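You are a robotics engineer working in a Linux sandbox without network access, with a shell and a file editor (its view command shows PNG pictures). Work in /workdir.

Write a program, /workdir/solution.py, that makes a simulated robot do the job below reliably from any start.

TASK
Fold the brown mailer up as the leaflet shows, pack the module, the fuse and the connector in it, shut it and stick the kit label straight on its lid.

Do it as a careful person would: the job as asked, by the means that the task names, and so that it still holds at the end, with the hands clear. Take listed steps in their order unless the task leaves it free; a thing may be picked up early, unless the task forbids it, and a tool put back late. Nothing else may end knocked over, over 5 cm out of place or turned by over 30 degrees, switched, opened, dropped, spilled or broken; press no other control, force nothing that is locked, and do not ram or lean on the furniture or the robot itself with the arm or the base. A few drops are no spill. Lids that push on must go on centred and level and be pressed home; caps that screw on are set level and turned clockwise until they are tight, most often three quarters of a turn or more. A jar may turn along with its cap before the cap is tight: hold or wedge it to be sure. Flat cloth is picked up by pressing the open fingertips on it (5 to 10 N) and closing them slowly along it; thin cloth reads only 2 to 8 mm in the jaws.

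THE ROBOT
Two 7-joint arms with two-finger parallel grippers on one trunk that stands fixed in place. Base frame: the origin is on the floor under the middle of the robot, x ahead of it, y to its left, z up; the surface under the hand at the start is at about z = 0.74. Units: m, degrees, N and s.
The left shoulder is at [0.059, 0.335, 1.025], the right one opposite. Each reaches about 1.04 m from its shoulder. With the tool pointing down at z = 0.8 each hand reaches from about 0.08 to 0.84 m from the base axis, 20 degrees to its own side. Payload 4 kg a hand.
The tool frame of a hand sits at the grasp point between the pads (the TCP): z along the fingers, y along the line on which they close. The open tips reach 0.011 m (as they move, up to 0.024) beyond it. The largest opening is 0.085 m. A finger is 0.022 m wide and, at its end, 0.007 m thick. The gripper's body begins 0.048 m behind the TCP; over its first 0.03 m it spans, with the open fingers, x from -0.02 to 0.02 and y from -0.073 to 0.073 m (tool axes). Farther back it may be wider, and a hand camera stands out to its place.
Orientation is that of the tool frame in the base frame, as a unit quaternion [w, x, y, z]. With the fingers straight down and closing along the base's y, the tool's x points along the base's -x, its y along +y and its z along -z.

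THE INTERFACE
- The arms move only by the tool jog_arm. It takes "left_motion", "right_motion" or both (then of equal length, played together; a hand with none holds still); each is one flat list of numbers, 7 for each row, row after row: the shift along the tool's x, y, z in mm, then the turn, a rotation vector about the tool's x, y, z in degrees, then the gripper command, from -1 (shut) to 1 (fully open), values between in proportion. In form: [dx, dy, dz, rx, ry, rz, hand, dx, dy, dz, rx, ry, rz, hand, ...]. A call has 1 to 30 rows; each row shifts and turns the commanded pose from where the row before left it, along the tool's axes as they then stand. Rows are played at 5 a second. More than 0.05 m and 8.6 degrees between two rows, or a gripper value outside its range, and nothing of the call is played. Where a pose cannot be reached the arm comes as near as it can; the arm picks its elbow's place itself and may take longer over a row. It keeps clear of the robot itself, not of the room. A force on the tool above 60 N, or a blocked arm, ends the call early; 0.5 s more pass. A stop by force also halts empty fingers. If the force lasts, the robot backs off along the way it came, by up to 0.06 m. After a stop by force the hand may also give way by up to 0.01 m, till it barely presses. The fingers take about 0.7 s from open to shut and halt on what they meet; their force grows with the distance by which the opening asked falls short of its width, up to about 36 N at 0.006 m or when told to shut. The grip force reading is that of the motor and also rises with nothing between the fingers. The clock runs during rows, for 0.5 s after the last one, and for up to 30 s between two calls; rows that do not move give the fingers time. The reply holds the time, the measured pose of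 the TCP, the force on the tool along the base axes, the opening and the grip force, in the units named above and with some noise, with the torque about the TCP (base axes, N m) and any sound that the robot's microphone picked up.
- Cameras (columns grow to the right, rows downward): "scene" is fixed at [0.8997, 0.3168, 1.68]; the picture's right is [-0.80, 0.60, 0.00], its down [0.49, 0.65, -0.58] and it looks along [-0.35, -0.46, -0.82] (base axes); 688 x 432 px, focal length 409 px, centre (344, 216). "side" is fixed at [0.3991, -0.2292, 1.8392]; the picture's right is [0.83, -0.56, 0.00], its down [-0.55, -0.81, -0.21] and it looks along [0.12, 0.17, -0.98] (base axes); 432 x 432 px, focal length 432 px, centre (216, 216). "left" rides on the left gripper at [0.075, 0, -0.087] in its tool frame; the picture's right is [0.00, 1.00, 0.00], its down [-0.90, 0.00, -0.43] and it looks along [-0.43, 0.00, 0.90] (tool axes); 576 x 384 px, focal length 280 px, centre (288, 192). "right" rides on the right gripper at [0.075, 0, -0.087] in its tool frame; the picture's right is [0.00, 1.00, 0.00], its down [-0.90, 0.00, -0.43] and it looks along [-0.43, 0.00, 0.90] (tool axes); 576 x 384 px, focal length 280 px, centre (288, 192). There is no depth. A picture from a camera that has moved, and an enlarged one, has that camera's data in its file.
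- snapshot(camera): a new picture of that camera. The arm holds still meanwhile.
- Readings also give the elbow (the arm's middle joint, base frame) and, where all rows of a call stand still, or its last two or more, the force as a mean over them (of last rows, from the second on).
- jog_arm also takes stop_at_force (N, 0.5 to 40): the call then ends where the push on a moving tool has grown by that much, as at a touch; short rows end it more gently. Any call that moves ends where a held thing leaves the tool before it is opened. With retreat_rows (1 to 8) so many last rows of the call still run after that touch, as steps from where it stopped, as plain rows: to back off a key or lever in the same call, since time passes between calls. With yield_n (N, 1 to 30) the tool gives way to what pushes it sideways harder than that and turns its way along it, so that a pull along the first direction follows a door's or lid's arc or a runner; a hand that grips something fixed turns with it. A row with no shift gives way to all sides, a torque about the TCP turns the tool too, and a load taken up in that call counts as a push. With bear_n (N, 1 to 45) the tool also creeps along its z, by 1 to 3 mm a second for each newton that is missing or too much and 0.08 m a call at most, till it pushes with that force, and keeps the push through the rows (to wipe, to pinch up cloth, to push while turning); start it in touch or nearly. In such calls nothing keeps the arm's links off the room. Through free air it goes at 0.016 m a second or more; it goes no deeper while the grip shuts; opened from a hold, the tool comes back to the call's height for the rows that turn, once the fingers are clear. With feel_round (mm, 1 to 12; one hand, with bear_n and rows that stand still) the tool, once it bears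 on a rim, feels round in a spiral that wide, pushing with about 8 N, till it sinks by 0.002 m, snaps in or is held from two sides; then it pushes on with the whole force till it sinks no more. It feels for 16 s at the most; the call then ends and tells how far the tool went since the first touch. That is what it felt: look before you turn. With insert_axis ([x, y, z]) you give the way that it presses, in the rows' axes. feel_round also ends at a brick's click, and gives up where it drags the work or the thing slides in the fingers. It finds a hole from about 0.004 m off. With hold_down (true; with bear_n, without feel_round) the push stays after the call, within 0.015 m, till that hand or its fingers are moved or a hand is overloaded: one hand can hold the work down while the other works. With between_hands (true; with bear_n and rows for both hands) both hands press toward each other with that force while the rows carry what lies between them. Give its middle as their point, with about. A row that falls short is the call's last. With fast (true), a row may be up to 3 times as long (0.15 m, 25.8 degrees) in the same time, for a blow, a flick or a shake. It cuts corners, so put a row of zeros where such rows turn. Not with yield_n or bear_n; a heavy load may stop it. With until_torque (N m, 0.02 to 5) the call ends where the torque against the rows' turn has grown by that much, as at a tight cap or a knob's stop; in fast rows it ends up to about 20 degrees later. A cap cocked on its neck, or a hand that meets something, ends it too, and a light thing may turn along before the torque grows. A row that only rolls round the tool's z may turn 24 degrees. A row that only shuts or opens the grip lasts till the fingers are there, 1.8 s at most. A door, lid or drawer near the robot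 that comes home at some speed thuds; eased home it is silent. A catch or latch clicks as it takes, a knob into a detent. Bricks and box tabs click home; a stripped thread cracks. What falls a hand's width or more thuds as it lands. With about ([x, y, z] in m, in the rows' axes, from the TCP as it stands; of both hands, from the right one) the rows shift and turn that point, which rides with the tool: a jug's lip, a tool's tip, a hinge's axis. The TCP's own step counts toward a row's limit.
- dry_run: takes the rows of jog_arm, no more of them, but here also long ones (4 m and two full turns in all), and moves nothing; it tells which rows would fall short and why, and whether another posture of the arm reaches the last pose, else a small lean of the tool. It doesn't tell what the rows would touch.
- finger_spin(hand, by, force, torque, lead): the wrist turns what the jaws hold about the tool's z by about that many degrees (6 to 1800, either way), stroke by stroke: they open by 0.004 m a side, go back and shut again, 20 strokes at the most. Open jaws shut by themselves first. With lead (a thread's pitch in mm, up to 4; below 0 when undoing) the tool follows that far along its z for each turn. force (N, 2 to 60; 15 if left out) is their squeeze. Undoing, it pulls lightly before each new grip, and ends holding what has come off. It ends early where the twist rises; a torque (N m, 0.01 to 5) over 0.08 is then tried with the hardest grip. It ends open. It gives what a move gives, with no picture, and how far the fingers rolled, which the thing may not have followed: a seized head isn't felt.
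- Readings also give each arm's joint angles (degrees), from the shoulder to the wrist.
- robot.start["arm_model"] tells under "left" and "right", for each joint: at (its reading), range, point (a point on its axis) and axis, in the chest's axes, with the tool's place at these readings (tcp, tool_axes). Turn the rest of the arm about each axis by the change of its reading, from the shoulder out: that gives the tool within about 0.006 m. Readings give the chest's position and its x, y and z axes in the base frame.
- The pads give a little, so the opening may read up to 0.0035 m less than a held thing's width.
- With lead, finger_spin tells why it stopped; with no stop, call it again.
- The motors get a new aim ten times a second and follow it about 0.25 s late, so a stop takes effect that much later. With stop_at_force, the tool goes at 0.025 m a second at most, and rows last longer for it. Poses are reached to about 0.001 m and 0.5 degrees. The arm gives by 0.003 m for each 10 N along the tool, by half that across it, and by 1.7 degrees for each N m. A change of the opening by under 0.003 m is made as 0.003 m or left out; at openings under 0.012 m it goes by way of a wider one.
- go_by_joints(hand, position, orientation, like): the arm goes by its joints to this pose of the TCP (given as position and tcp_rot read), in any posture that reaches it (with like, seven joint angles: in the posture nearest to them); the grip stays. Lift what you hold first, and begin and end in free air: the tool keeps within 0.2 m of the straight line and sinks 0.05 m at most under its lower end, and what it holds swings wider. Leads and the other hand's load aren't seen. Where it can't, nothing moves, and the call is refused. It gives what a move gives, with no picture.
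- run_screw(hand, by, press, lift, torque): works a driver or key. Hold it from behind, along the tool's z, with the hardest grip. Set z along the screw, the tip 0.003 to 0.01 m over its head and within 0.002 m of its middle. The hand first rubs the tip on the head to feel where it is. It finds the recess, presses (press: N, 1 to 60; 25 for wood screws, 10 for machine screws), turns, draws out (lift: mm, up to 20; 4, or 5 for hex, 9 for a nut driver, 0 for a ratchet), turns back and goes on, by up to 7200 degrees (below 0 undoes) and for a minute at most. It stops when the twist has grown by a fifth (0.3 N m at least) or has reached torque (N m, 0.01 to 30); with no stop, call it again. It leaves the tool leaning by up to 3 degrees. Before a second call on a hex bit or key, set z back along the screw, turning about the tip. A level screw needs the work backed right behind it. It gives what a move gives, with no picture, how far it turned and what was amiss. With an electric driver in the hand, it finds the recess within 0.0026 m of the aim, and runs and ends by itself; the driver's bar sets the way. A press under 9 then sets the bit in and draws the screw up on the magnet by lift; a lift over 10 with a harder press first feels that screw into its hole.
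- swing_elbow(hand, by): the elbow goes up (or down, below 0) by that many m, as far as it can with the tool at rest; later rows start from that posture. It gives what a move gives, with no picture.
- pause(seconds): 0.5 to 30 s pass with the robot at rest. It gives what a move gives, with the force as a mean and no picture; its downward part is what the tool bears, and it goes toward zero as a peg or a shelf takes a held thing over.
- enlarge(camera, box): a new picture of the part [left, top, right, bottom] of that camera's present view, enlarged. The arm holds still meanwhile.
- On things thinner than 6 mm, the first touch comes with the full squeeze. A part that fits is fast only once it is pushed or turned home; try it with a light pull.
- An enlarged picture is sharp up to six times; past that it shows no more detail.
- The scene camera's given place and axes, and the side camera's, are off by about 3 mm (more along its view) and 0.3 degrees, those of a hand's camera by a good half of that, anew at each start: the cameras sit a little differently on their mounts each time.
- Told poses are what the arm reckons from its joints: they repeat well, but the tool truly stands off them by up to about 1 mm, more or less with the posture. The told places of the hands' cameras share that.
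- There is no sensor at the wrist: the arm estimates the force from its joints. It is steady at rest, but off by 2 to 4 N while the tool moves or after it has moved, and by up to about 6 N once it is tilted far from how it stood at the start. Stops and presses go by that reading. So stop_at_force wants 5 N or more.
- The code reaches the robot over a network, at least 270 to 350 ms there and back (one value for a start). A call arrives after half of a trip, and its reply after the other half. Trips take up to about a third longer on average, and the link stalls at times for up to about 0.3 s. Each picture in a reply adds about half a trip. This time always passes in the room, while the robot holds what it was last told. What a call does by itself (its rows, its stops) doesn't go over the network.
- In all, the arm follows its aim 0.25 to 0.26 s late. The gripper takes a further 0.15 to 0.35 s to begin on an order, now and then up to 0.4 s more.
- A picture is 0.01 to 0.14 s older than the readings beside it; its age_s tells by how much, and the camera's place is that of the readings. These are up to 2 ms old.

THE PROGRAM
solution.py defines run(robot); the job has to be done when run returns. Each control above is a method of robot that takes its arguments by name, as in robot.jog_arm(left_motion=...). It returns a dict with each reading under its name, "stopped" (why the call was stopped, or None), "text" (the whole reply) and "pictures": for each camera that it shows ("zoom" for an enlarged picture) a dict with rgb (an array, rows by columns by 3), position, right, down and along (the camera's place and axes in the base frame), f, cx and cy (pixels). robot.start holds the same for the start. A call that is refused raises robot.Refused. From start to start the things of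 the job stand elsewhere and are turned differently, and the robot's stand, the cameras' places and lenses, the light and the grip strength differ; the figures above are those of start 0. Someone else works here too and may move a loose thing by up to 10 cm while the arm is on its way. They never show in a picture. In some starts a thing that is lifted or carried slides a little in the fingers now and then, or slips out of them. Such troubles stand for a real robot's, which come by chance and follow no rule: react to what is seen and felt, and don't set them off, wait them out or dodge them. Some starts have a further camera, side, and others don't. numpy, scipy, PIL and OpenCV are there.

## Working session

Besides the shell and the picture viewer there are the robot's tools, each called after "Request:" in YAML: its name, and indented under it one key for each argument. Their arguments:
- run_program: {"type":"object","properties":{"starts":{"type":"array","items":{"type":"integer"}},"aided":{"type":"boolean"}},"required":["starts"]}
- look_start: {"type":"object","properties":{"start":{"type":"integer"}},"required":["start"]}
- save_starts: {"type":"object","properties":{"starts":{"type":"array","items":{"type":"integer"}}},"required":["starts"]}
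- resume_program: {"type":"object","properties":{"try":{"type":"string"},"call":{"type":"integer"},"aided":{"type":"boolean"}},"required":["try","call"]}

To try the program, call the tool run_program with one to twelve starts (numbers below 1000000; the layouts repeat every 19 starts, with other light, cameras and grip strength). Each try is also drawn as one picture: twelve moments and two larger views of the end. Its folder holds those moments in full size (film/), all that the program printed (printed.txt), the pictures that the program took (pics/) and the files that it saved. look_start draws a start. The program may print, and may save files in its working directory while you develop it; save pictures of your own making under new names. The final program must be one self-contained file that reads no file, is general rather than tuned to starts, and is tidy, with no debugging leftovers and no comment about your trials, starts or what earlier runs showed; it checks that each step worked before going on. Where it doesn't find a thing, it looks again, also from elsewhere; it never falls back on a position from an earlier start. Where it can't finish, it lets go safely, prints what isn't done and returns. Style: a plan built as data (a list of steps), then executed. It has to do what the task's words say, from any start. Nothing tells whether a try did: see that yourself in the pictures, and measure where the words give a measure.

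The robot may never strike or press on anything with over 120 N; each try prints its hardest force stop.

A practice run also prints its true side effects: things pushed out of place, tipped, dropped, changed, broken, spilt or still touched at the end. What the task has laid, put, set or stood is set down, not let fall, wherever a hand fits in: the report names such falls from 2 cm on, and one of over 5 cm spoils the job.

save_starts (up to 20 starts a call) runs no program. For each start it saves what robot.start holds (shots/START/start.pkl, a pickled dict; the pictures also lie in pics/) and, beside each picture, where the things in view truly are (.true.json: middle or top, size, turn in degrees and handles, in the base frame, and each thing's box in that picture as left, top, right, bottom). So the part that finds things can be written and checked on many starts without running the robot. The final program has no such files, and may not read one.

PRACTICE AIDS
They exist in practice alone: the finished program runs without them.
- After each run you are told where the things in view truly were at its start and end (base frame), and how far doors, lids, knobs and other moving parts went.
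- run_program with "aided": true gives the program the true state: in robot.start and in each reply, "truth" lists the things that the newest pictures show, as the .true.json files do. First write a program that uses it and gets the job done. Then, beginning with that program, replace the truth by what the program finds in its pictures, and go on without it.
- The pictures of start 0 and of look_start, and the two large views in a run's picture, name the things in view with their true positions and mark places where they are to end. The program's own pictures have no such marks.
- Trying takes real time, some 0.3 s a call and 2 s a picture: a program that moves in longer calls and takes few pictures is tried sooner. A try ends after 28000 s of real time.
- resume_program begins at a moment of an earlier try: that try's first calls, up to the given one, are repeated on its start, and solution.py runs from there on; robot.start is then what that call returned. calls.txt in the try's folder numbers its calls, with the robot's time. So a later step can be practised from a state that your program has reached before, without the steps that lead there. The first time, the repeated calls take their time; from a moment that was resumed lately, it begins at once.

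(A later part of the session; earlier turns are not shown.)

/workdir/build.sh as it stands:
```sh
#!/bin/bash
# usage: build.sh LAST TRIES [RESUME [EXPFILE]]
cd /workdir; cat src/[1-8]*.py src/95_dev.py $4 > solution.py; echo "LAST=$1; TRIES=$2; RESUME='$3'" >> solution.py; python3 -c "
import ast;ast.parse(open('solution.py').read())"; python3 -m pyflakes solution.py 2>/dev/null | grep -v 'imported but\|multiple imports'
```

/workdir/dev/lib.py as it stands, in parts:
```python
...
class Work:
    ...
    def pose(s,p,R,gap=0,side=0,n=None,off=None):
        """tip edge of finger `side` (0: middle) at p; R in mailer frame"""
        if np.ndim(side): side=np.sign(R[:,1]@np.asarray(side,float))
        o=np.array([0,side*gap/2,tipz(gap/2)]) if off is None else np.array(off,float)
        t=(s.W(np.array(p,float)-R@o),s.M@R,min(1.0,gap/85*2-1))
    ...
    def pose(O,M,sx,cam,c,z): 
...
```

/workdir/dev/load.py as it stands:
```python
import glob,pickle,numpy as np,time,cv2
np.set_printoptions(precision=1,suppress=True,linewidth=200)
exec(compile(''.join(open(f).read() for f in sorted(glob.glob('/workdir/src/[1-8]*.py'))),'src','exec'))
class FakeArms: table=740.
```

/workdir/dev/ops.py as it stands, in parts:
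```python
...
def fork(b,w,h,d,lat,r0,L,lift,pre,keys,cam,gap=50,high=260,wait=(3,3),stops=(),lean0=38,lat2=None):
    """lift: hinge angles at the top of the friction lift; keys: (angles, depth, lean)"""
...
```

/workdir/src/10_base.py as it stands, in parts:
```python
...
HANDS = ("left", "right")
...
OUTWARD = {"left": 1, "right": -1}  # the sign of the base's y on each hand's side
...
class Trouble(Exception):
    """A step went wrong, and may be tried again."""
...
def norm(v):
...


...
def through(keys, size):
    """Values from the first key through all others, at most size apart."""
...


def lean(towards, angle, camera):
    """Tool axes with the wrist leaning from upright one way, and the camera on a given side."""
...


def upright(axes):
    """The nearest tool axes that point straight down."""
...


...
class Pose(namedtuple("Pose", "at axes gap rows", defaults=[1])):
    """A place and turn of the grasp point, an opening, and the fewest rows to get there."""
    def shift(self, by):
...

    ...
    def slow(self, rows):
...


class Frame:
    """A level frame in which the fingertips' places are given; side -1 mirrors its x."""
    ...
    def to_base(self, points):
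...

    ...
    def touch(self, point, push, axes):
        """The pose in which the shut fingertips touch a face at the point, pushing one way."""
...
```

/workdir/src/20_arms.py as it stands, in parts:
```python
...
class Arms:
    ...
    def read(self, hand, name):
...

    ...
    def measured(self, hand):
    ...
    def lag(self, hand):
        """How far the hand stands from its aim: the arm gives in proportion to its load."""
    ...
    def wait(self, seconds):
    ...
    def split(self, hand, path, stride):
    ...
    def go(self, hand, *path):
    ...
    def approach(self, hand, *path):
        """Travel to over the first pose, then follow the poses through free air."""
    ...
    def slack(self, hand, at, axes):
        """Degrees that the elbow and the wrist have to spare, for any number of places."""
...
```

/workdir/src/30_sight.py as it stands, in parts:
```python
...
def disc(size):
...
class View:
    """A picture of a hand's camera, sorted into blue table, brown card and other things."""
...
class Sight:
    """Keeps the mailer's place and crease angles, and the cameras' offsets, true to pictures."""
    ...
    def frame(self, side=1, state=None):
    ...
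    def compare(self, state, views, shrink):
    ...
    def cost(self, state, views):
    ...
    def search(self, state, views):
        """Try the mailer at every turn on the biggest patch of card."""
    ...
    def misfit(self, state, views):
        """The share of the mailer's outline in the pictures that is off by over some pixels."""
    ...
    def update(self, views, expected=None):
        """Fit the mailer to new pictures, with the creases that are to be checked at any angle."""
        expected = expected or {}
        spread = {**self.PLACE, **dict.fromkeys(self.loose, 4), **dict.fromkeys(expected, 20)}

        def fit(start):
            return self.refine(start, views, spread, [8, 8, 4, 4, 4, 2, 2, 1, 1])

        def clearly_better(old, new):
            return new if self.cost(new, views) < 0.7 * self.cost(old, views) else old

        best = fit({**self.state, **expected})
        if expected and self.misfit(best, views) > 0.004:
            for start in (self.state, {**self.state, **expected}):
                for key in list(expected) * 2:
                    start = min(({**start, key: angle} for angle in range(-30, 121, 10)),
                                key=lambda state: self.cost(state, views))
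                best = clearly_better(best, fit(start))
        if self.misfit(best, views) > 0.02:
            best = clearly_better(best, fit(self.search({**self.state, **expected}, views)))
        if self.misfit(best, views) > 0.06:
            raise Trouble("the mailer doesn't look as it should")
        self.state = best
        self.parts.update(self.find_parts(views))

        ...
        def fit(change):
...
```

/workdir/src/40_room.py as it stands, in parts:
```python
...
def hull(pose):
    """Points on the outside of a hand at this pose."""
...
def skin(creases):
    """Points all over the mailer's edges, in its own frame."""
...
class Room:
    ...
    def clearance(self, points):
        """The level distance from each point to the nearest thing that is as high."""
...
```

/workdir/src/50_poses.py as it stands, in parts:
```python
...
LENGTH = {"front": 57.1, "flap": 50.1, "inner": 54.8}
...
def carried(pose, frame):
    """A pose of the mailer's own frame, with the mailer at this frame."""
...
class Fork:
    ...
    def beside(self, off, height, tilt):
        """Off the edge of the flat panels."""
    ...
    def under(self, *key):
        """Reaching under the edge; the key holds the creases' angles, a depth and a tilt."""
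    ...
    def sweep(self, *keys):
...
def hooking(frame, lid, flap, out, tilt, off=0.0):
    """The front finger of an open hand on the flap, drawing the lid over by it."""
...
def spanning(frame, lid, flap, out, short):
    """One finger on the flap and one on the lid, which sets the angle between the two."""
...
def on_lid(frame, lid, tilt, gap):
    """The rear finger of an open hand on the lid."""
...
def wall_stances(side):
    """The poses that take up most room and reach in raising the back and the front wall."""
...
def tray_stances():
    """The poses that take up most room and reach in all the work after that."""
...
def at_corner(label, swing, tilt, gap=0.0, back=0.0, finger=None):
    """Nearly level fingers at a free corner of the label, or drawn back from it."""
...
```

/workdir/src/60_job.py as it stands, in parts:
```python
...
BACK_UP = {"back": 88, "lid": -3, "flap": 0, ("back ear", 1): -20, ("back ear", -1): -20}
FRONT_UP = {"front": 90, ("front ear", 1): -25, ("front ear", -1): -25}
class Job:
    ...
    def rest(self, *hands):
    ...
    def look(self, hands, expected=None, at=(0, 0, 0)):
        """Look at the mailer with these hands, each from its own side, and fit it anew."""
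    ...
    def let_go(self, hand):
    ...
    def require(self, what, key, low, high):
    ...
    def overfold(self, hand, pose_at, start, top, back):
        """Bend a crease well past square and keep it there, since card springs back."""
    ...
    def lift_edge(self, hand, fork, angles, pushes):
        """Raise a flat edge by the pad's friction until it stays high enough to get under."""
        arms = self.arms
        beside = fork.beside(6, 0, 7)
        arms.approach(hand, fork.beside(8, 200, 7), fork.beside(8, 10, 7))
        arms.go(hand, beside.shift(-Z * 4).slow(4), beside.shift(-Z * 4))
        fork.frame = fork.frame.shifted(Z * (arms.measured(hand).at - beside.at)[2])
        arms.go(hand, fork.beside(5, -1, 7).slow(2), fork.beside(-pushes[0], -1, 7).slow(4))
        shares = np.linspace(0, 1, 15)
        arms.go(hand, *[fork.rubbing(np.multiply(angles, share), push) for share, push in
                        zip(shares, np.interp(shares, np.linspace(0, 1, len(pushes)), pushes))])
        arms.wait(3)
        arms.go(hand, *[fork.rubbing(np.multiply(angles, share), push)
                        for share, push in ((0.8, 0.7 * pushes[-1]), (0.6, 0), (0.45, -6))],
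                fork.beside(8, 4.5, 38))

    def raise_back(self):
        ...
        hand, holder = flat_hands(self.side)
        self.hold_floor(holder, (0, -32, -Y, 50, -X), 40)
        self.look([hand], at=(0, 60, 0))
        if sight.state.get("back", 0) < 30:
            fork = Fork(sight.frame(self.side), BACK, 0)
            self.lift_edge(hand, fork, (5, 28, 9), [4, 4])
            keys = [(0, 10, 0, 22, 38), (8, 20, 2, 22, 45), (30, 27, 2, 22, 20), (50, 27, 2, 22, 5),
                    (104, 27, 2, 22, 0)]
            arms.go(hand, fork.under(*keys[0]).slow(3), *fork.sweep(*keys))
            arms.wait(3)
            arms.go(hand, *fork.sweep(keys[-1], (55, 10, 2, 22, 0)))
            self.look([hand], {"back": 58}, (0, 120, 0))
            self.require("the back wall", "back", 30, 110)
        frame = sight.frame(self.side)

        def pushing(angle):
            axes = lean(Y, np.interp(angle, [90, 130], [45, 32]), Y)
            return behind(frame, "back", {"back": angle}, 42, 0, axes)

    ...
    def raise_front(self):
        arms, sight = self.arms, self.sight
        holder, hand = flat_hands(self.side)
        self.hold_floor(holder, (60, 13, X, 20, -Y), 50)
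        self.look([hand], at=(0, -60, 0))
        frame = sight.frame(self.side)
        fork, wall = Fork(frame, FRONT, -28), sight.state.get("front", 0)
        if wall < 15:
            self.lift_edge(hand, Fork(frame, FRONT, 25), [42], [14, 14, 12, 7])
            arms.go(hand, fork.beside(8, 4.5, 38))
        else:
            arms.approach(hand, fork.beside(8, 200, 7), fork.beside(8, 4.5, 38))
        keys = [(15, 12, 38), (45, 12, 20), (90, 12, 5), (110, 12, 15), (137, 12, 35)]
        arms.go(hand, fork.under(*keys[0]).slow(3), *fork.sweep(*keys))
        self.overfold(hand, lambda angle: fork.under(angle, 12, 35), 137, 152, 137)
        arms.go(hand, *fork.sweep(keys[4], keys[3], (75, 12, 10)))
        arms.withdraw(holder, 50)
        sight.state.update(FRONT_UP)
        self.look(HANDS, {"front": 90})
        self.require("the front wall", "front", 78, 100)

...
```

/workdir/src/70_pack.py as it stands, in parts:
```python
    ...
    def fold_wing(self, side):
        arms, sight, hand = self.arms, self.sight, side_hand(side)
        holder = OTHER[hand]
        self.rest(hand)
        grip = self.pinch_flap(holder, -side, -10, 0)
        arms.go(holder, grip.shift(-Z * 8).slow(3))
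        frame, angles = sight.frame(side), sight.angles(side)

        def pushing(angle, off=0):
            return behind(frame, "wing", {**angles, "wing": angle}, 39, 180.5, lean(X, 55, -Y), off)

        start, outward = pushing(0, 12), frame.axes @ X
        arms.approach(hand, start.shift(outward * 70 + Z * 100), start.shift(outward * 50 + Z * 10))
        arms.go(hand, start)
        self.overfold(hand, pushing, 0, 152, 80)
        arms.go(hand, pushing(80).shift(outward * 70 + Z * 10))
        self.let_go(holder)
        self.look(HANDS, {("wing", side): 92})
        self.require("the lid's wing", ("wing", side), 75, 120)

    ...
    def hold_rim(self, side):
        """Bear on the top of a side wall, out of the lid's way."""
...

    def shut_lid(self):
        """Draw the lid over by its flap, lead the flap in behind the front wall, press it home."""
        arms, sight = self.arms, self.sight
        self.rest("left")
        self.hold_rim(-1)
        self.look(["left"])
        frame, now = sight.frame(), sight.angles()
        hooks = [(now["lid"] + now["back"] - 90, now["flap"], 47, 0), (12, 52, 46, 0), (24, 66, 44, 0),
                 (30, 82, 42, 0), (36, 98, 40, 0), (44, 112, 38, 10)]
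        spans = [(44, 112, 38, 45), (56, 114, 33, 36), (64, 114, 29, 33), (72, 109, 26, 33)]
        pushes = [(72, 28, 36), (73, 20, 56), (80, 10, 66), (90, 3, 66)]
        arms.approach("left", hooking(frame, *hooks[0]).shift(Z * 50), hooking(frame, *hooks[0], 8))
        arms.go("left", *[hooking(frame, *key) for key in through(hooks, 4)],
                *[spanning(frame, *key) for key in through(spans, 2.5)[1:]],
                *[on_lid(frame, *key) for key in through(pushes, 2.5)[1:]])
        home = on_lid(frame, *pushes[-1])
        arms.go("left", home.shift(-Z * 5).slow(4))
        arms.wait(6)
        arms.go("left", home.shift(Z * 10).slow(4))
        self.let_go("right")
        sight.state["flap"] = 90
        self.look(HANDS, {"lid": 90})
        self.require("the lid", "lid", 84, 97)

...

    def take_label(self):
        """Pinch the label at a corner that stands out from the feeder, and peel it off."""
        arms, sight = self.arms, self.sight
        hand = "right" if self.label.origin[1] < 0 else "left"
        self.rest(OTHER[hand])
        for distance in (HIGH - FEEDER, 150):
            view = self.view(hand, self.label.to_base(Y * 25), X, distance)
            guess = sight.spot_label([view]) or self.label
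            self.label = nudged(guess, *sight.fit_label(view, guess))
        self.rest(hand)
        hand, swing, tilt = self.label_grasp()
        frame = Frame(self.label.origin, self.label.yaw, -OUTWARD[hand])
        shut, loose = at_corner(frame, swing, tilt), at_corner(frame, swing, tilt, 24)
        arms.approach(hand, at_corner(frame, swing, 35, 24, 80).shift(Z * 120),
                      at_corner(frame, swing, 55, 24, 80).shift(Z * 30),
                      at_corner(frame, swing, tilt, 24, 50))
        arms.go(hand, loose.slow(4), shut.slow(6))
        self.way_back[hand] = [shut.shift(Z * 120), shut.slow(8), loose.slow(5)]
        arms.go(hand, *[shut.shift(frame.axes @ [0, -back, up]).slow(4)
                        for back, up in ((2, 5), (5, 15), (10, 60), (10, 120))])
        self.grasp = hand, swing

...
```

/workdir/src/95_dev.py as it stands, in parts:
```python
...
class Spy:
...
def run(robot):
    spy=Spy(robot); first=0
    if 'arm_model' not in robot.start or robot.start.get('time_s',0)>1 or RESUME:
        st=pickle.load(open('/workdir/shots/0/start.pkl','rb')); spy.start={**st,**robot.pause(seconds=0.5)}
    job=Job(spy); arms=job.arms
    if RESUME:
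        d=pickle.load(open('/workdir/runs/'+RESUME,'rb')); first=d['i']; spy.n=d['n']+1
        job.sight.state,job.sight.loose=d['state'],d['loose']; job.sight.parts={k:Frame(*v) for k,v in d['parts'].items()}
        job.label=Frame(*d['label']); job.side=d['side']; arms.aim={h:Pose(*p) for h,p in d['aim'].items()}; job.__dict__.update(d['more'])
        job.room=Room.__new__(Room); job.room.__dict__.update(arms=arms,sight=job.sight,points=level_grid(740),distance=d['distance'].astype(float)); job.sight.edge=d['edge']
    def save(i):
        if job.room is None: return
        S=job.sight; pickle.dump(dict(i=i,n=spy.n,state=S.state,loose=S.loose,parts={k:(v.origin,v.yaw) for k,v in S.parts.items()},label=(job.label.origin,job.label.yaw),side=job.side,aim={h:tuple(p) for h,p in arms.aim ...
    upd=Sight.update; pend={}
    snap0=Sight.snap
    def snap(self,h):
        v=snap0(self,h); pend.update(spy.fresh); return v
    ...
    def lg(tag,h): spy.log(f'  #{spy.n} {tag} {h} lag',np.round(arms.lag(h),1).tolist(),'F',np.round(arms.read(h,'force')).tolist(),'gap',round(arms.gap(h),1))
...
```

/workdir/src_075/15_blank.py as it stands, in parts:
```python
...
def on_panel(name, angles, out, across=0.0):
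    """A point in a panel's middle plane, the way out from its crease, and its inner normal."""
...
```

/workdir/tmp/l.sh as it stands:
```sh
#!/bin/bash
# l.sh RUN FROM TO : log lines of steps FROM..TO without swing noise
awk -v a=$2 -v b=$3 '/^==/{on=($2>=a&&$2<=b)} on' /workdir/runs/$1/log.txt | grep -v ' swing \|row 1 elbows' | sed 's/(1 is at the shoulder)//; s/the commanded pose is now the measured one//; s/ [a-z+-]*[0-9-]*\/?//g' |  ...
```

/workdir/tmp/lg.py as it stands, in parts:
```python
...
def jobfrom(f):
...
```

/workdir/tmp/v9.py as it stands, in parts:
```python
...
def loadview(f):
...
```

```bash
cd /workdir && tmp/l.sh 079_start16 2 5 150; cat > tmp/cl.py <<'E'
exec(open('tmp/lg.py').read().split("if __name__")[0])
for run in sorted(glob.glob(f'/workdir/runs/{sys.argv[1]}_start*')):
    try: job=jobfrom(run+'/state3.pkl'); j2=jobfrom(run+'/state6.pkl')
    except FileNotFoundError: continue
    f=job.sight.frame(); g=j2.sight.frame()
    c=lambda f,p: int(job.room.clearance(f.to_base(p)).min())
    print(run[-11:],job.side,f.origin[:2].round(),'blank',c(f,skin({})),[(h[0],c(f,hull(p)),int(job.arms.slack(h,*carried(p,f)[:2]))) for h,p in wall_stances(job.side)],'tray',g.origin[:2].round(),c(g,skin({**BACK_UP,**FRONT_UP})),min(c(g,hull(p)) for h,p in tray_stances()),min(int(job.arms.slack(h,*carried(p,g)[:2])) for h,p in tray_stances()))
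E
python3 tmp/cl.py 07[79] | tr -d "'" | sed 's/, /,/g'
```

```text
== 2 lay the blank sideways #43 t=114 [33, 36, 135] [8, -35, 144]
  #46 lr (354,113,253) err 0.5 -0.6 -0.3 mis 0
  #49 lr (354,113,253) err 0.0 -0.5 -0.2 mis 0
  #58 lr (425,-15,361) err 0.6 0.5 0.6 mis 0
== 3 raise the back wall #58 t=158 [13, 23, 143] [18, -37, 143]
  #61 r (426,-16,361) err 1.8 -1.3 0.6 mis 0
  #67 l (424,-13,361) err 0.2 0.8 0.6 mis 0
  #80 l (423,-12,362) err -1.3 2.1 1.5 mis 3 B58/54
  #92 lr (426,-15,361) err 2.0 -0.3 0.5 mis 1 B88/88
== 4 raise the front wall #92 t=252 [14, 27, 143] [17, -36, 143]
  #95 l (423,-14,361) err -1.2 0.6 0.6 mis 8 B89/88
  #101 r (426,-17,360) err 1.0 -2.0 0.5 mis 0 B88/84
  #121 lr (427,-16,361) err 1.4 -0.4 -0.1 mis 0 B85/84 F93/91
== 5 turn the lid towards the robot #121 t=328 [15, 27, 143] [18, -36, 143]
  #124 lr (427,-16,361) err 1.3 -0.3 -0.1 mis 0 B85/84
  #127 l (425,-16,361) err -1.0 0.1 0.1 mis 0 B85/84
  #139 lr (471,34,450) err 1.1 -0.8 0.3 mis 1 B82/?
/077_start1 -1 [421.  -1.] blank 25 [(r,115,22),(l,120,28),(l,185,27),(l,195,23),(r,42,26),(l,139,61)] tray [463.  10.] 55 29 22
077_start10 1 [543.  25.] blank 35 [(l,105,45),(r,22,51),(r,147,51),(r,297,41),(l,103,49),(r,161,29)] tray [437. -42.] 107 25 22
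077_start11 -1 [576.   9.] blank 45 [(r,170,56),(l,60,54),(l,125,54),(l,280,42),(r,114,62),(l,155,25)] tray [512.  52.] 126 29 14
077_start16 -1 [425.   2.] blank 30 [(r,61,23),(l,165,28),(l,217,27),(l,155,23),(r,25,27),(l,145,61)] tray [481.  22.] 29 53 19
077_start17 1 [577. -35.] blank 40 [(l,183,57),(r,40,57),(r,147,56),(r,305,39),(l,186,62),(r,155,31)] tray [494.   4.] 175 30 13
077_start18 1 [589. -17.] blank 29 [(l,195,58),(r,90,58),(r,93,58),(r,284,43),(l,185,64),(r,175,22)] tray [495.   2.] 158 30 13
/077_start2 -1 [562. -60.] blank 35 [(r,165,52),(l,30,48),(l,95,48),(l,297,51),(r,95,58),(l,145,7)] tray [458. -18.] 149 31 20
/077_start3 1 [596.  48.] blank 55 [(l,140,55),(r,94,63),(r,190,63),(r,318,53),(l,135,61),(r,178,-12)] tray [499.   4.] 170 33 12
/077_start4 -1 [519.  51.] blank 55 [(r,92,45),(l,70,46),(l,135,45),(l,223,28),(r,25,49),(l,165,51)] tray [383. 111.] 75 18 13
/077_start7 -1 [405.   1.] blank 35 [(r,70,21),(l,170,22),(l,235,22),(l,180,22),(r,25,25),(l,136,63)] tray [418. 100.] 92 31 19
/077_start8 -1 [460.  22.] blank 30 [(r,126,31),(l,105,35),(l,170,35),(l,235,24),(r,76,35),(l,135,59)] tray [405.  23.] 105 30 15
/077_start9 1 [459.  28.] blank 30 [(l,175,31),(r,20,29),(r,112,29),(r,235,33),(l,164,35),(r,150,51)] tray [462. -22.] 85 36 19
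079_start13 -1 [521.  -5.] blank 45 [(r,158,41),(l,120,46),(l,190,46),(l,287,35),(r,86,46),(l,160,41)] tray [506.  54.] 140 40 16
079_start14 -1 [576.   3.] blank 36 [(r,170,54),(l,65,58),(l,130,57),(l,280,42),(r,118,59),(l,150,24)] tray [510.  42.] 118 25 13
079_start15 -1 [418.  -6.] blank 40 [(r,165,24),(l,70,23),(l,135,22),(l,190,25),(r,92,28),(l,148,61)] tray [399.  33.] 131 30 15
079_start16 -1 [425. -15.] blank 30 [(r,47,24),(l,185,24),(l,219,24),(l,135,27),(r,31,28),(l,140,59)] tray [471.  34.] 33 60 22
079_start19 1 [565.   9.] blank 35 [(l,160,51),(r,31,54),(r,149,53),(r,300,43),(l,156,57),(r,145,24)] tray [491.   2.] 160 30 14
079_start24 -1 [419.   3.] blank 45 [(r,117,22),(l,70,27),(l,135,26),(l,195,23),(r,40,26),(l,155,61)] tray [391.  53.] 92 28 13
079_start25 -1 [461. -12.] blank 30 [(r,82,29),(l,180,34),(l,222,33),(l,235,29),(r,31,34),(l,136,54)] tray [401.  36.] 99 29 15
079_start31 -1 [402. -43.] blank 30 [(r,75,17),(l,165,23),(l,215,23),(l,175,28),(r,39,21),(l,155,58)] tray [456. -37.] 46 38 19
/079_start9 1 [458.  28.] blank 35 [(l,180,31),(r,15,29),(r,112,28),(r,230,33),(l,164,35),(r,150,51)] tray [460. -22.] 85 32 19
```

```bash
cd /workdir && python3 - <<'E'
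def sub(p,old,new):
    s=open(p).read(); assert s.count(old)==1,(p,old,s.count(old)); open(p,'w').write(s.replace(old,new))
p='src/60_job.py'
sub(p,'''                        for share, push in ((0.8, 0.7 * pushes[-1]), (0.6, 0), (0.45, -6))],
                fork.beside(8, 4.5, 38))
''','''                        for share, push in ((0.8, 0.7 * pushes[-1]), (0.6, 0), (0.45, -6))])
''')
sub(p,'''            arms.go(hand, fork.under(*keys[0]).slow(3), *fork.sweep(*keys))
            arms.wait(3)
''','''            arms.go(hand, fork.beside(8, 4.5, 38), fork.under(*keys[0]).slow(3), *fork.sweep(*keys))
            arms.wait(3)
''')
sub(p,'''[42], [14, 14, 12, 7])
            arms.go(hand, fork.beside(8, 4.5, 38))
        else:
            arms.approach(hand, fork.beside(8, 200, 7), fork.beside(8, 4.5, 38))
        keys = [(15, 12, 38), (45, 12, 20), (90, 12, 5), (110, 12, 15), (137, 12, 35)]
        arms.go(hand, fork.under(*keys[0]).slow(3), *fork.sweep(*keys))
''','''[42], [14, 14, 12, 7])
        else:
            arms.approach(hand, fork.beside(8, 200, 7), fork.beside(8, 30, 7))
        keys = [(15, 12, 38), (45, 12, 20), (90, 12, 5), (110, 12, 15), (137, 12, 35)]
        arms.go(hand, fork.beside(8, 4.5, 38), fork.under(*keys[0]).slow(3), *fork.sweep(*keys))
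''')
p='src/70_pack.py'
s=open(p).read()
a=s.index('    def shut_lid(self):'); b=s.index('    def take_label(self):')
s=s[:a]+'''    def open_lid(self):
        """Push a half-shut lid back by the edge of its flap, until it stays upright."""
        frame, angles = self.sight.frame(), self.sight.angles()

        def pushing(lid):
            edge, _, _ = on_panel("flap", {**angles, "lid": lid}, LENGTH["flap"])
            return frame.touch(edge - Z * 12, Y, lean(X, 0, X))

        start = pushing(angles["lid"]).shift(frame.axes @ Y * -12)
        self.arms.approach("left", start.shift(Z * 100), start)
        self.overfold("left", pushing, angles["lid"], -35, 5)
        self.arms.go("left", pushing(5).shift(frame.axes @ [0, -20, 40]))
        self.look(["left"], {"lid": 0, "flap": angles["flap"]})
        self.require("the lid", "lid", -15, 15)

    def shut_lid(self):
        """Draw the lid over by its flap, lead the flap in behind the front wall, press it home."""
        arms, sight = self.arms, self.sight
        self.look(HANDS, {key: sight.state[key] for key in ("lid", "flap")})
        self.rest("left")
        self.hold_rim(-1)
        self.look(["left"])
        if sight.state["lid"] > 15:
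            self.open_lid()
        frame, now = sight.frame(), sight.angles()
        hooks = [(now["lid"] + now["back"] - 90, now["flap"], 38, 0), (12, 52, 39, 0),
                 (24, 66, 40, 0), (30, 82, 40, 0), (36, 98, 39, 0), (44, 112, 38, 10)]
        spans = [(44, 112, 38, 45), (56, 114, 33, 36), (64, 114, 29, 33), (72, 109, 26, 33)]
        pushes = [(72, 28, 36), (73, 20, 56), (80, 10, 66), (90, 3, 66)]
        arms.approach("left", hooking(frame, *hooks[0]).shift(Z * 50), hooking(frame, *hooks[0], 8))
        arms.go("left", *[hooking(frame, *key) for key in through(hooks[:4], 4)])
        if norm(arms.lag("left")) > 9:
            raise Trouble("the flap doesn't bend")
        arms.go("left", *[hooking(frame, *key) for key in through(hooks[3:], 4)[1:]],
                *[spanning(frame, *key) for key in through(spans, 2.5)[1:]],
                *[on_lid(frame, *key) for key in through(pushes, 2.5)[1:]])
        home = on_lid(frame, *pushes[-1])
        arms.go("left", home.shift(-Z * 5).slow(4))
        arms.wait(6)
        arms.go("left", home.shift(Z * 10).slow(4))
        self.let_go("right")
        self.look(HANDS, {"lid": 90, "flap": 90})
        self.require("the lid", "lid", 84, 97)
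        sight.state["flap"] = 90

    # ---- the label

    def label_grasp(self, hand, frame):
        """The swing and the tilt with which the hand best gets at the label's free corner."""
        arms, options = self.arms, []
        for swing in (0, -15, -30, -45):
            for tilt in (75, 70, 65):
                poses = [at_corner(frame, swing, tilt, 24, back) for back in (0, 50)]
                points = np.vstack([hull(pose)[8:] for pose in poses])
                reach = min(arms.slack(hand, pose.at, pose.axes) for pose in poses)
                room = self.room.clearance(points[points[:, 2] > arms.table + 80]).min()
                options.append((min(reach, room / 3, 8) + swing / 15 + tilt / 4, swing, tilt))
        return max(options)[1:]

'''+s[b:]
open(p,'w').write(s)
sub(p,'''        self.rest(hand)
        hand, swing, tilt = self.label_grasp()
        frame = Frame(self.label.origin, self.label.yaw, -OUTWARD[hand])
''','''        frame = Frame(self.label.origin, self.label.yaw, -OUTWARD[hand])
        swing, tilt = self.label_grasp(hand, frame)
''')
E
./build.sh 20 3 079_start16/state18.pkl
```

```text
(no output)
```

Request:
resume_program:
  try: "079_start16"
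  call: 478
  aided: true

```text
start 16: the program ran to its end; ended at 1347 s after 40 calls; force stops 0; side effects: none; picture: runs/082_start16/film.png
truly, at the start (base frame, m): brown mailer middle [0.354, 0.114, 0.741], turned -107.0 degrees; module middle [0.381, 0.504, 0.749], turned 46.0 degrees; brown mailer inside top [0.358, 0.112, 0.743], turned -107.0 degrees; fuse middle [0.305, 0.36, 0.75], turned 29.0 degrees; connector middle [0.51, 0.33, 0.751], turned 156.0 degrees; kit label middle [0.28, -0.229, 0.815], turned -113.0 degrees; brown mailer right back ear middle [0.401, -0.019, 0.741], turned to 0.0 degrees (shut 90.0, open 0.0); brown mailer right outer wall middle [0.318, -0.001, 0.741], turned to -0.0 degrees (shut 90.0, open 0.0); brown mailer right wall top middle [0.308, -0.032, 0.741], turned to 0.0 degrees (shut 90.0, open 0.0); brown mailer right inner wall middle [0.299, -0.062, 0.741], turned to 0.0 degrees (shut 90.0, open 0.0); brown mailer back wall middle [0.436, 0.088, 0.741], turned to -0.0 degrees (shut 90.0, open 0.0); brown mailer right lid wing middle [0.486, -0.034, 0.741], turned to 0.0 degrees (shut 90.0, open 0.0); brown mailer right front ear middle [0.24, 0.032, 0.741], turned to -0.0 degrees (shut 90.0, open 0.0); brown mailer lid middle [0.516, 0.063, 0.741], turned to -0.0 degrees (shut 90.0, open 0.0); brown mailer front wall middle [0.273, 0.139, 0.741], turned to 0.0 degrees (shut 90.0, open 0.0); label feeder middle [0.324, -0.248, 0.777], turned -113.0 degrees
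truly, at the end (base frame, m): brown mailer middle [0.421, 0.044, 0.741], turned 102.0 degrees; module middle [0.424, 0.044, 0.752], turned 13.0 degrees; brown mailer inside top [0.417, 0.043, 0.743], turned 102.0 degrees; fuse middle [0.433, -0.011, 0.753], turned 13.0 degrees; connector middle [0.413, 0.095, 0.754], turned -168.0 degrees; kit label middle [0.286, -0.227, 0.815], turned -117.0 degrees; pen pot middle [0.807, -0.345, 0.789], turned -90.0 degrees; brown mailer right lid wing middle [0.405, 0.121, 0.821], turned to 91.4 degrees (shut 90.0, open 0.0); brown mailer right wall top middle [0.403, 0.13, 0.799], turned to 93.2 degrees (shut 90.0, open 0.0); leaflet middle [0.763, 0.032, 0.873], turned -87.0 degrees; brown mailer right outer wall middle [0.403, 0.133, 0.771], turned to 89.5 degrees (shut 90.0, open 0.0); brown mailer right inner wall middle [0.404, 0.126, 0.771], turned to 86.1 degrees (shut 90.0, open 0.0); brown mailer tuck flap middle [0.47, 0.054, 0.873], turned to 44.1 degrees (shut 90.0, open 0.0); brown mailer lid middle [0.406, 0.041, 0.837], turned to 47.3 degrees (shut 90.0, open 0.0); brown mailer left lid wing middle [0.436, -0.033, 0.821], turned to 93.4 degrees (shut 90.0, open 0.0); brown mailer left wall top middle [0.439, -0.042, 0.799], turned to 92.8 degrees (shut 90.0, open 0.0)
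truly, parts that move: brown mailer right back ear turns from 90 (shut) to 0 (open) degrees: 0 at the start, 0 to 89.5 on the way, 89.5 at the end; brown mailer right outer wall turns from 90 (shut) to 0 (open) degrees: -0 at the start, -0 to 89.5 on the way, 89.5 at the end; brown mailer right wall top turns from 90 (shut) to 0 (open) degrees: 0 at the start, 0 to 93.5 on the way, 93.2 at the end; brown mailer right inner wall turns from 90 (shut) to 0 (open) degrees: 0 at the start, 0 to 86.1 on the way, 86.1 at the end; brown mailer back wall turns from 90 (shut) to 0 (open) degrees: -0 at the start, -0 to 90.4 on the way, 90.4 at the end; brown mailer right lid wing turns from 90 (shut) to 0 (open) degrees: 0 at the start, 0 to 91.5 on the way, 91.4 at the end; brown mailer right front ear turns from 90 (shut) to 0 (open) degrees: -0 at the start, -0 to 89.5 on the way, 89.5 at the end; brown mailer lid turns from 90 (shut) to 0 (open) degrees: -0 at the start, -2.2 to 78.5 on the way, 47.3 at the end
18 trouble: the right hand found nothing to bear on
18 trouble: the right hand found nothing to bear on
18 trouble: the right hand can't reach its pose
```

```bash
cd /workdir && cat runs/082_start16/log.txt | cut -c1-200
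```

```text
== 18 shut the lid #457 t=1259 [19, 31, 142] [21, -26, 141]
  #460 lr (422,43,462) err 1.1 -1.0 0.1 mis 0 T46/44 L50/47
  #463 r (732,-81,90) err 311.4 -125.4 -12.0 mis 0 L50/47
  #464 right hand  row 12 (row 12: joint 4 at its end (1 is at the shoulder); short by 0.023 m and 6.0 degrees) elbows [0.0829, 0.338, 1.445] [0.374, -0.123, 1.214] at [0.3761, 0.3822, 1.0281] [0.6116
  #467 TROUBLE the right hand found nothing to bear on ['shut_lid', 'hold_rim', 'bear', 'press']
  #473 lr (741,-81,93) err 320.1 -125.2 -9.2 mis 0 T46/44 L48/47
  #476 r (741,-81,93) err 320.1 -125.2 -9.2 mis 0 L48/47
  #479 TROUBLE the right hand found nothing to bear on ['shut_lid', 'hold_rim', 'bear', 'press']
  #485 lr (749,-78,97) err 328.1 -121.8 -5.5 mis 0 T46/44 L47/47
  #488 r (749,-79,96) err 327.9 -122.8 -6.0 mis 0 L47/47
  #490 right hand  row 2 (row 2: joint 4 at its end (1 is at the shoulder); short by 0.008 m and 2.0 degrees) elbows [0.0831, 0.3379, 1.4449] [0.4439, -0.347, 1.196] at [0.3767, 0.3816, 1.0282] [0.732
  #491 right hand  row 1 (row 1: joint 4 at its end (1 is at the shoulder); short by 0.015 m and 4.0 degrees) elbows [0.084, 0.338, 1.4449] [0.442, -0.347, 1.2] at [0.3767, 0.3815, 1.0281] [0.7333, -0
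  #492 right hand  row 1 (row 1: joint 4 at its end (1 is at the shoulder); short by 0.012 m and 3.0 degrees) elbows [0.084, 0.338, 1.4449] [0.4461, -0.349, 1.192] at [0.3767, 0.3815, 1.0281] [0.7348,
  #493 right hand  row 1 (row 1: joint 4 at its end (1 is at the shoulder); short by 0.025 m and 7.0 degrees) elbows [0.084, 0.338, 1.4449] [0.446, -0.3509, 1.1922] at [0.3767, 0.3816, 1.0281] [0.7358
  #494 right hand  row 1 (row 1: joint 4 at its end (1 is at the shoulder); short by 0.022 m and 6.0 degrees) elbows [0.084, 0.338, 1.4449] [0.448, -0.3521, 1.1858] at [0.3767, 0.3816, 1.0281] [0.7371
  #495 swing right [45, -35, 119]
  #495 right hand  row 1 elbows [0.084, 0.338, 1.4449] [0.448, -0.3521, 1.1858] at [0.3767, 0.3816, 1.0281] [0.7371, -0.2692, 1.0009]
  #496 right hand  row 1 (row 1: joint 4 at its end (1 is at the shoulder); short by 0.02 m and 5.0 degrees) elbows [0.084, 0.338, 1.4449] [0.449, -0.3541, 1.1829] at [0.3767, 0.3816, 1.0281] [0.739, 
  #496 TROUBLE the right hand can't reach its pose ['shut_lid', 'hold_rim', 'approach', 'go', 'move']
```

```bash
cd /workdir && ls runs/082_start16/pics | grep png | head; cat > tmp/ov.py <<'E'
exec(open('tmp/v9.py').read().split("if __name__")[0])
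def overlay(S,state,v,rgb):
    (d,drawn),=S.compare(state,[v],1)
    m=rgb.copy(); m[cv2.morphologyEx(np.uint8(drawn>127),cv2.MORPH_GRADIENT,disc(3))>0]=(255,0,0)
    k=np.dstack([v.brown*255,v.other*120,v.table*160]).astype(np.uint8)
    return np.hstack([m,k])
class A: 
    table=740.
def V(f): 
    p=loadview(f); return View('left' if 'left' in f else 'right',p),p['rgb']
E
python3 - <<'E'
exec(open('/workdir/tmp/ov.py').read())
before,loose,exp,s,T=pickle.load(open('runs/082_start16/fit463.pkl','rb'))
fs=sorted(glob.glob('runs/082_start16/pics/*_[lr]*.png')); v,rgb=V(fs[2]); S=Sight(A); print(fs[2],S.misfit(before,[v]),S.cost(before,[v]),S.cost(s,[v]))
Image.fromarray(np.vstack([overlay(S,before,v,rgb),overlay(S,s,v,rgb)])).save('tmp/a.png')
E
```

```text
538_right.png
542_left.png
543_right.png
546_right.png
555_left.png
556_right.png
559_right.png
567_left.png
568_right.png
572_right.png
runs/082_start16/pics/543_right.png 0.0 132.15887451171875 234.57708740234375
```

View /workdir/tmp/a.png

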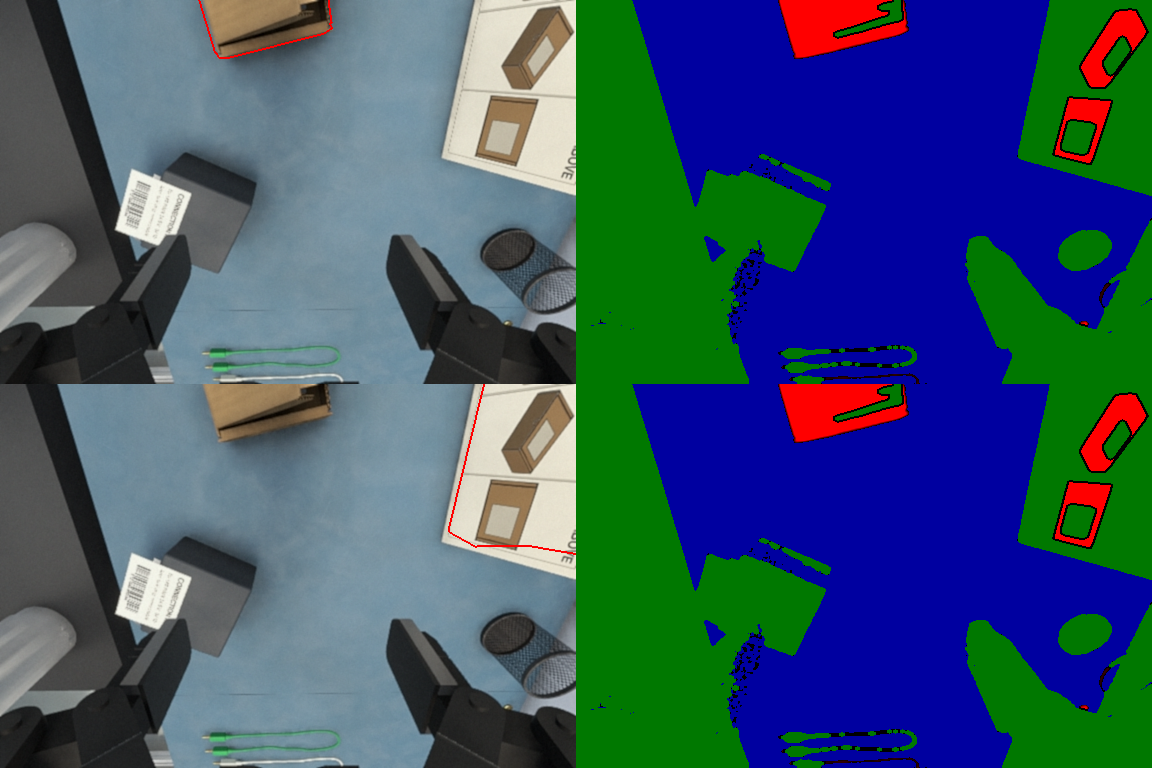

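```bash
cd /workdir && cat > tmp/sub.py <<'E'
def sub(p,old,new):
    p='/workdir/src/'+p
    s=open(p).read(); assert s.count(old)==1,(p,old,s.count(old)); open(p,'w').write(s.replace(old,new))
E
python3 - <<'E'
exec(open('/workdir/tmp/sub.py').read())
sub('30_sight.py','''            best = clearly_better(best, fit(self.search({**self.state, **expected}, views)))
''','''            moved = fit(self.search({**self.state, **expected}, views))
            if norm(self.frame(state=moved).origin - self.frame().origin) < 150:
                best = clearly_better(best, moved)
''')
sub('95_dev.py',"arms.aim={h:Pose(*p) for h,p in d['aim'].items()};","arms.aim={h:Pose(*p) if norm(p[0]-arms.measured(h).at)<15 else arms.measured(h) for h,p in d['aim'].items()};")
E
./build.sh 20 3 079_start16/state18.pkl
```

```text
(no output)
```

Request:
resume_program:
  try: "079_start16"
  call: 478
  aided: true

```text
start 16: the program ran to its end; ended at 1306 s after 17 calls; force stops 0; side effects: none; picture: runs/083_start16/film.png
truly, at the start (base frame, m): brown mailer middle [0.354, 0.114, 0.741], turned -107.0 degrees; module middle [0.381, 0.504, 0.749], turned 46.0 degrees; brown mailer inside top [0.358, 0.112, 0.743], turned -107.0 degrees; fuse middle [0.305, 0.36, 0.75], turned 29.0 degrees; connector middle [0.51, 0.33, 0.751], turned 156.0 degrees; kit label middle [0.28, -0.229, 0.815], turned -113.0 degrees; brown mailer right back ear middle [0.401, -0.019, 0.741], turned to 0.0 degrees (shut 90.0, open 0.0); brown mailer right outer wall middle [0.318, -0.001, 0.741], turned to -0.0 degrees (shut 90.0, open 0.0); brown mailer right wall top middle [0.308, -0.032, 0.741], turned to 0.0 degrees (shut 90.0, open 0.0); brown mailer right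 inner wall middle [0.299, -0.062, 0.741], turned to 0.0 degrees (shut 90.0, open 0.0); brown mailer back wall middle [0.436, 0.088, 0.741], turned to -0.0 degrees (shut 90.0, open 0.0); brown mailer right lid wing middle [0.486, -0.034, 0.741], turned to 0.0 degrees (shut 90.0, open 0.0); brown mailer right front ear middle [0.24, 0.032, 0.741], turned to -0.0 degrees (shut 90.0, open 0.0); brown mailer lid middle [0.516, 0.063, 0.741], turned to -0.0 degrees (shut 90.0, open 0.0); brown mailer front wall middle [0.273, 0.139, 0.741], turned to 0.0 degrees (shut 90.0, open 0.0); label feeder middle [0.324, -0.248, 0.777], turned -113.0 degrees
truly, at the end (base frame, m): brown mailer middle [0.421, 0.044, 0.741], turned 102.0 degrees; module middle [0.424, 0.044, 0.752], turned 13.0 degrees; fuse middle [0.433, -0.011, 0.753], turned 13.0 degrees; connector middle [0.413, 0.095, 0.754], turned -168.0 degrees; kit label middle [0.286, -0.227, 0.815], turned -117.0 degrees; brown mailer left lid wing middle [0.436, -0.033, 0.821], turned to 93.4 degrees (shut 90.0, open 0.0); brown mailer tuck flap middle [0.47, 0.054, 0.873], turned to 44.1 degrees (shut 90.0, open 0.0); brown mailer left wall top middle [0.439, -0.042, 0.799], turned to 92.8 degrees (shut 90.0, open 0.0); brown mailer lid middle [0.406, 0.041, 0.837], turned to 47.3 degrees (shut 90.0, open 0.0); brown mailer left outer wall middle [0.439, -0.045, 0.771], turned to 89.5 degrees (shut 90.0, open 0.0); brown mailer left inner wall middle [0.438, -0.038, 0.771], turned to 86.5 degrees (shut 90.0, open 0.0); label feeder middle [0.328, -0.249, 0.777], turned -117.0 degrees; brown mailer back wall middle [0.366, 0.033, 0.771], turned to 90.4 degrees (shut 90.0, open 0.0); brown mailer front wall middle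 [0.476, 0.055, 0.77], turned to 90.2 degrees (shut 90.0, open 0.0); brown mailer right lid wing middle [0.405, 0.121, 0.821], turned to 91.4 degrees (shut 90.0, open 0.0); brown mailer right wall top middle [0.403, 0.13, 0.799], turned to 93.2 degrees (shut 90.0, open 0.0)
truly, parts that move: brown mailer right back ear turns from 90 (shut) to 0 (open) degrees: 0 at the start, 0 to 0 on the way, 0 at the end; brown mailer right outer wall turns from 90 (shut) to 0 (open) degrees: -0 at the start, -0 to 89.5 on the way, 89.5 at the end; brown mailer right wall top turns from 90 (shut) to 0 (open) degrees: 0 at the start, 0 to 93.2 on the way, 93.2 at the end; brown mailer right inner wall turns from 90 (shut) to 0 (open) degrees: 0 at the start, 0 to 0 on the way, 0 at the end; brown mailer back wall turns from 90 (shut) to 0 (open) degrees: -0 at the start, -0 to 90.4 on the way, 90.4 at the end; brown mailer right lid wing turns from 90 (shut) to 0 (open) degrees: 0 at the start, 0 to 91.4 on the way, 91.4 at the end; brown mailer right front ear turns from 90 (shut) to 0 (open) degrees: -0 at the start, -0 to -0 on the way, -0 at the end; brown mailer lid turns from 90 (shut) to 0 (open) degrees: -0 at the start, -0 to 47.3 on the way, 47.3 at the end
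18 trouble: the mailer doesn't look as it should
18 trouble: the mailer doesn't look as it should
18 trouble: the mailer doesn't look as it should
```

```bash
cd /workdir && cat runs/083_start16/log.txt | cut -c1-200
```

```text
== 18 shut the lid #457 t=1259 [19, 30, 142] [21, -26, 141]
  #460 lr (485,40,451) err 63.5 -3.6 -10.6 mis 476 T34/44 L-0/47
  #460 TROUBLE the mailer doesn't look as it should ['shut_lid', 'look', 'update', 'update']
  #465 lr (485,40,451) err 63.5 -3.6 -10.6 mis 473 T34/44 L-0/47
  #465 TROUBLE the mailer doesn't look as it should ['shut_lid', 'look', 'update', 'update']
  #470 lr (424,45,460) err 3.1 1.0 -2.2 mis 42 T86/44 L49/47
  #473 r (424,45,460) err 3.1 1.0 -2.2 mis 106 L49/47
  #473 TROUBLE the mailer doesn't look as it should ['shut_lid', 'hold_rim', 'look', 'update', 'update']
```

```bash
cd /workdir && python3 - <<'E'
p='src/30_sight.py'; s=open(p).read()
a=s.index('        def clearly_better(old, new):'); b=s.index('        if self.misfit(best, views) > 0.06:')
s=s[:a]+'''        def scan(start):
            for key in list(expected) * 2:
                start = min(({**start, key: angle} for angle in range(-30, 121, 10)),
                            key=lambda state: self.cost(state, views))
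            return start

        def better(old, start):
            new = fit(start)
            near = norm(self.frame(state=new).origin - self.frame().origin) < 150
            return new if near and self.cost(new, views) < 0.7 * self.cost(old, views) else old

        hoped = {**self.state, **expected}
        best = fit(hoped)
        if expected and self.misfit(best, views) > 0.004:
            best = better(better(best, scan(self.state)), scan(hoped))
        if self.misfit(best, views) > 0.02:
            best = better(best, self.search(best, views))
        for _ in range(2):
            if expected and self.misfit(best, views) > 0.004:
                best = better(best, scan(best))
'''+s[b:]
open(p,'w').write(s)
E
cat > tmp/refit.py <<'E'
exec(open('/workdir/tmp/ov.py').read())
def refit(run,n,pics,exp=None,mod={}):
    before,loose,e,s,T=pickle.load(open(f'runs/{run}/fit{n}.pkl','rb'))
    vs=[V(f)[0] for f in pics]; S=Sight(A); S.state={**before,**mod}; S.loose=loose; t=time.time()
    try: S.update(vs,exp or e); r='ok'
    except Trouble as x: r=x
    print(r,{k:round(float(S.state[k])) for k in ['x','y','yaw',*(exp or e)]},round(1000*S.misfit(S.state,vs)),round(time.time()-t,1),'s')
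E
python3 - <<'E'
exec(open('/workdir/tmp/refit.py').read())
fs=sorted(glob.glob('runs/083_start16/pics/*_[lr]*.png')); print(fs)
refit('083_start16',460,fs[1:3])
refit('083_start16',460,fs[1:3],{'lid':90,'flap':90})
refit('079_start16',478,['runs/079_start16/pics/535_left.png','runs/079_start16/pics/536_right.png'],{'lid':90,'flap':90},{'flap':34})
E
```

```text
['runs/083_start16/pics/539_right.png', 'runs/083_start16/pics/542_left.png', 'runs/083_start16/pics/543_right.png', 'runs/083_start16/pics/547_left.png', 'runs/083_start16/pics/548_right.png', 'runs/083_start16/pics/552_left.png', 'runs/083_start16/pics/553_right.png', 'runs/083_start16/pics/556_right.png']
ok {'x': 422, 'y': 44, 'yaw': 101, 'lid': 50, 'flap': 41} 0 7.5 s
ok {'x': 422, 'y': 44, 'yaw': 101, 'lid': 50, 'flap': 42} 0 6.5 s
ok {'x': 422, 'y': 44, 'yaw': 101, 'lid': 50, 'flap': 42} 0 6.3 s
```

```bash
cd /workdir && ./build.sh 20 3 079_start16/state18.pkl
```

```text
(no output)
```

Request:
resume_program:
  try: "079_start16"
  call: 478
  aided: true

```text
start 16: the program ran to its end; ended at 1456 s after 89 calls; force stops 0; side effects: none; picture: runs/084_start16/film.png
truly, at the start (base frame, m): brown mailer middle [0.354, 0.114, 0.741], turned -107.0 degrees; module middle [0.381, 0.504, 0.749], turned 46.0 degrees; brown mailer inside top [0.358, 0.112, 0.743], turned -107.0 degrees; fuse middle [0.305, 0.36, 0.75], turned 29.0 degrees; connector middle [0.51, 0.33, 0.751], turned 156.0 degrees; kit label middle [0.28, -0.229, 0.815], turned -113.0 degrees; brown mailer right back ear middle [0.401, -0.019, 0.741], turned to 0.0 degrees (shut 90.0, open 0.0); brown mailer right outer wall middle [0.318, -0.001, 0.741], turned to -0.0 degrees (shut 90.0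, open 0.0); brown mailer right wall top middle [0.308, -0.032, 0.741], turned to 0.0 degrees (shut 90.0, open 0.0); brown mailer right inner wall middle [0.299, -0.062, 0.741], turned to 0.0 degrees (shut 90.0, open 0.0); brown mailer back wall middle [0.436, 0.088, 0.741], turned to -0.0 degrees (shut 90.0, open 0.0); brown mailer right lid wing middle [0.486, -0.034, 0.741], turned to 0.0 degrees (shut 90.0, open 0.0); brown mailer right front ear middle [0.24, 0.032, 0.741], turned to -0.0 degrees (shut 90.0, open 0.0); brown mailer lid middle [0.516, 0.063, 0.741], turned to -0.0 degrees (shut 90.0, open 0.0); brown mailer front wall middle [0.273, 0.139, 0.741], turned to 0.0 degrees (shut 90.0, open 0.0); label feeder middle [0.324, -0.248, 0.777], turned -113.0 degrees
truly, at the end (base frame, m): kit label middle [0.286, -0.227, 0.815], turned -117.0 degrees; label feeder middle [0.328, -0.249, 0.777], turned -117.0 degrees; green plug middle [0.306, -0.588, 0.746], turned -90.0 degrees; brown mailer right wall top middle [0.403, 0.131, 0.799], turned to 93.0 degrees (shut 90.0, open 0.0); brown mailer right outer wall middle [0.403, 0.134, 0.771], turned to 89.5 degrees (shut 90.0, open 0.0); brown mailer right lid wing middle [0.404, 0.123, 0.776], turned to 91.3 degrees (shut 90.0, open 0.0); brown mailer right inner wall middle [0.404, 0.127, 0.771], turned to 86.3 degrees (shut 90.0, open 0.0); green plug middle [0.306, -0.632, 0.746], turned -90.0 degrees; brown mailer left wall top middle [0.44, -0.04, 0.799], turned to 92.6 degrees (shut 90.0, open 0.0); brown mailer left outer wall middle [0.44, -0.044, 0.771], turned to 89.5 degrees (shut 90.0, open 0.0); brown mailer left inner wall middle [0.439, -0.037, 0.771], turned to 86.6 degrees (shut 90.0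, open 0.0); white plug middle [0.318, -0.673, 0.746], turned -90.0 degrees; brown mailer lid middle [0.421, 0.045, 0.797], turned to 91.5 degrees (shut 90.0, open 0.0); green lead middle [0.449, -0.61, 0.743]; brown mailer back wall middle [0.367, 0.034, 0.771], turned to 90.8 degrees (shut 90.0, open 0.0); brown mailer front wall middle [0.477, 0.057, 0.77], turned to 89.6 degrees (shut 90.0, open 0.0)
truly, parts that move: brown mailer right back ear turns from 90 (shut) to 0 (open) degrees: 0 at the start, 0 to 0 on the way, 0 at the end; brown mailer right outer wall turns from 90 (shut) to 0 (open) degrees: -0 at the start, -0 to 89.5 on the way, 89.5 at the end; brown mailer right wall top turns from 90 (shut) to 0 (open) degrees: 0 at the start, 0 to 93.2 on the way, 93 at the end; brown mailer right inner wall turns from 90 (shut) to 0 (open) degrees: 0 at the start, 0 to 86.3 on the way, 86.3 at the end; brown mailer back wall turns from 90 (shut) to 0 (open) degrees: -0 at the start, -0 to 90.8 on the way, 90.8 at the end; brown mailer right lid wing turns from 90 (shut) to 0 (open) degrees: 0 at the start, 0 to 91.4 on the way, 91.3 at the end; brown mailer right front ear turns from 90 (shut) to 0 (open) degrees: -0 at the start, -0 to -0 on the way, -0 at the end; brown mailer lid turns from 90 (shut) to 0 (open) degrees: -0 at the start, -32.6 to 91.5 on the way, 91.5 at the end
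19 trouble: the right hand can't reach its pose
19 trouble: the right hand can't reach its pose
19 trouble: the right hand can't reach its pose
```

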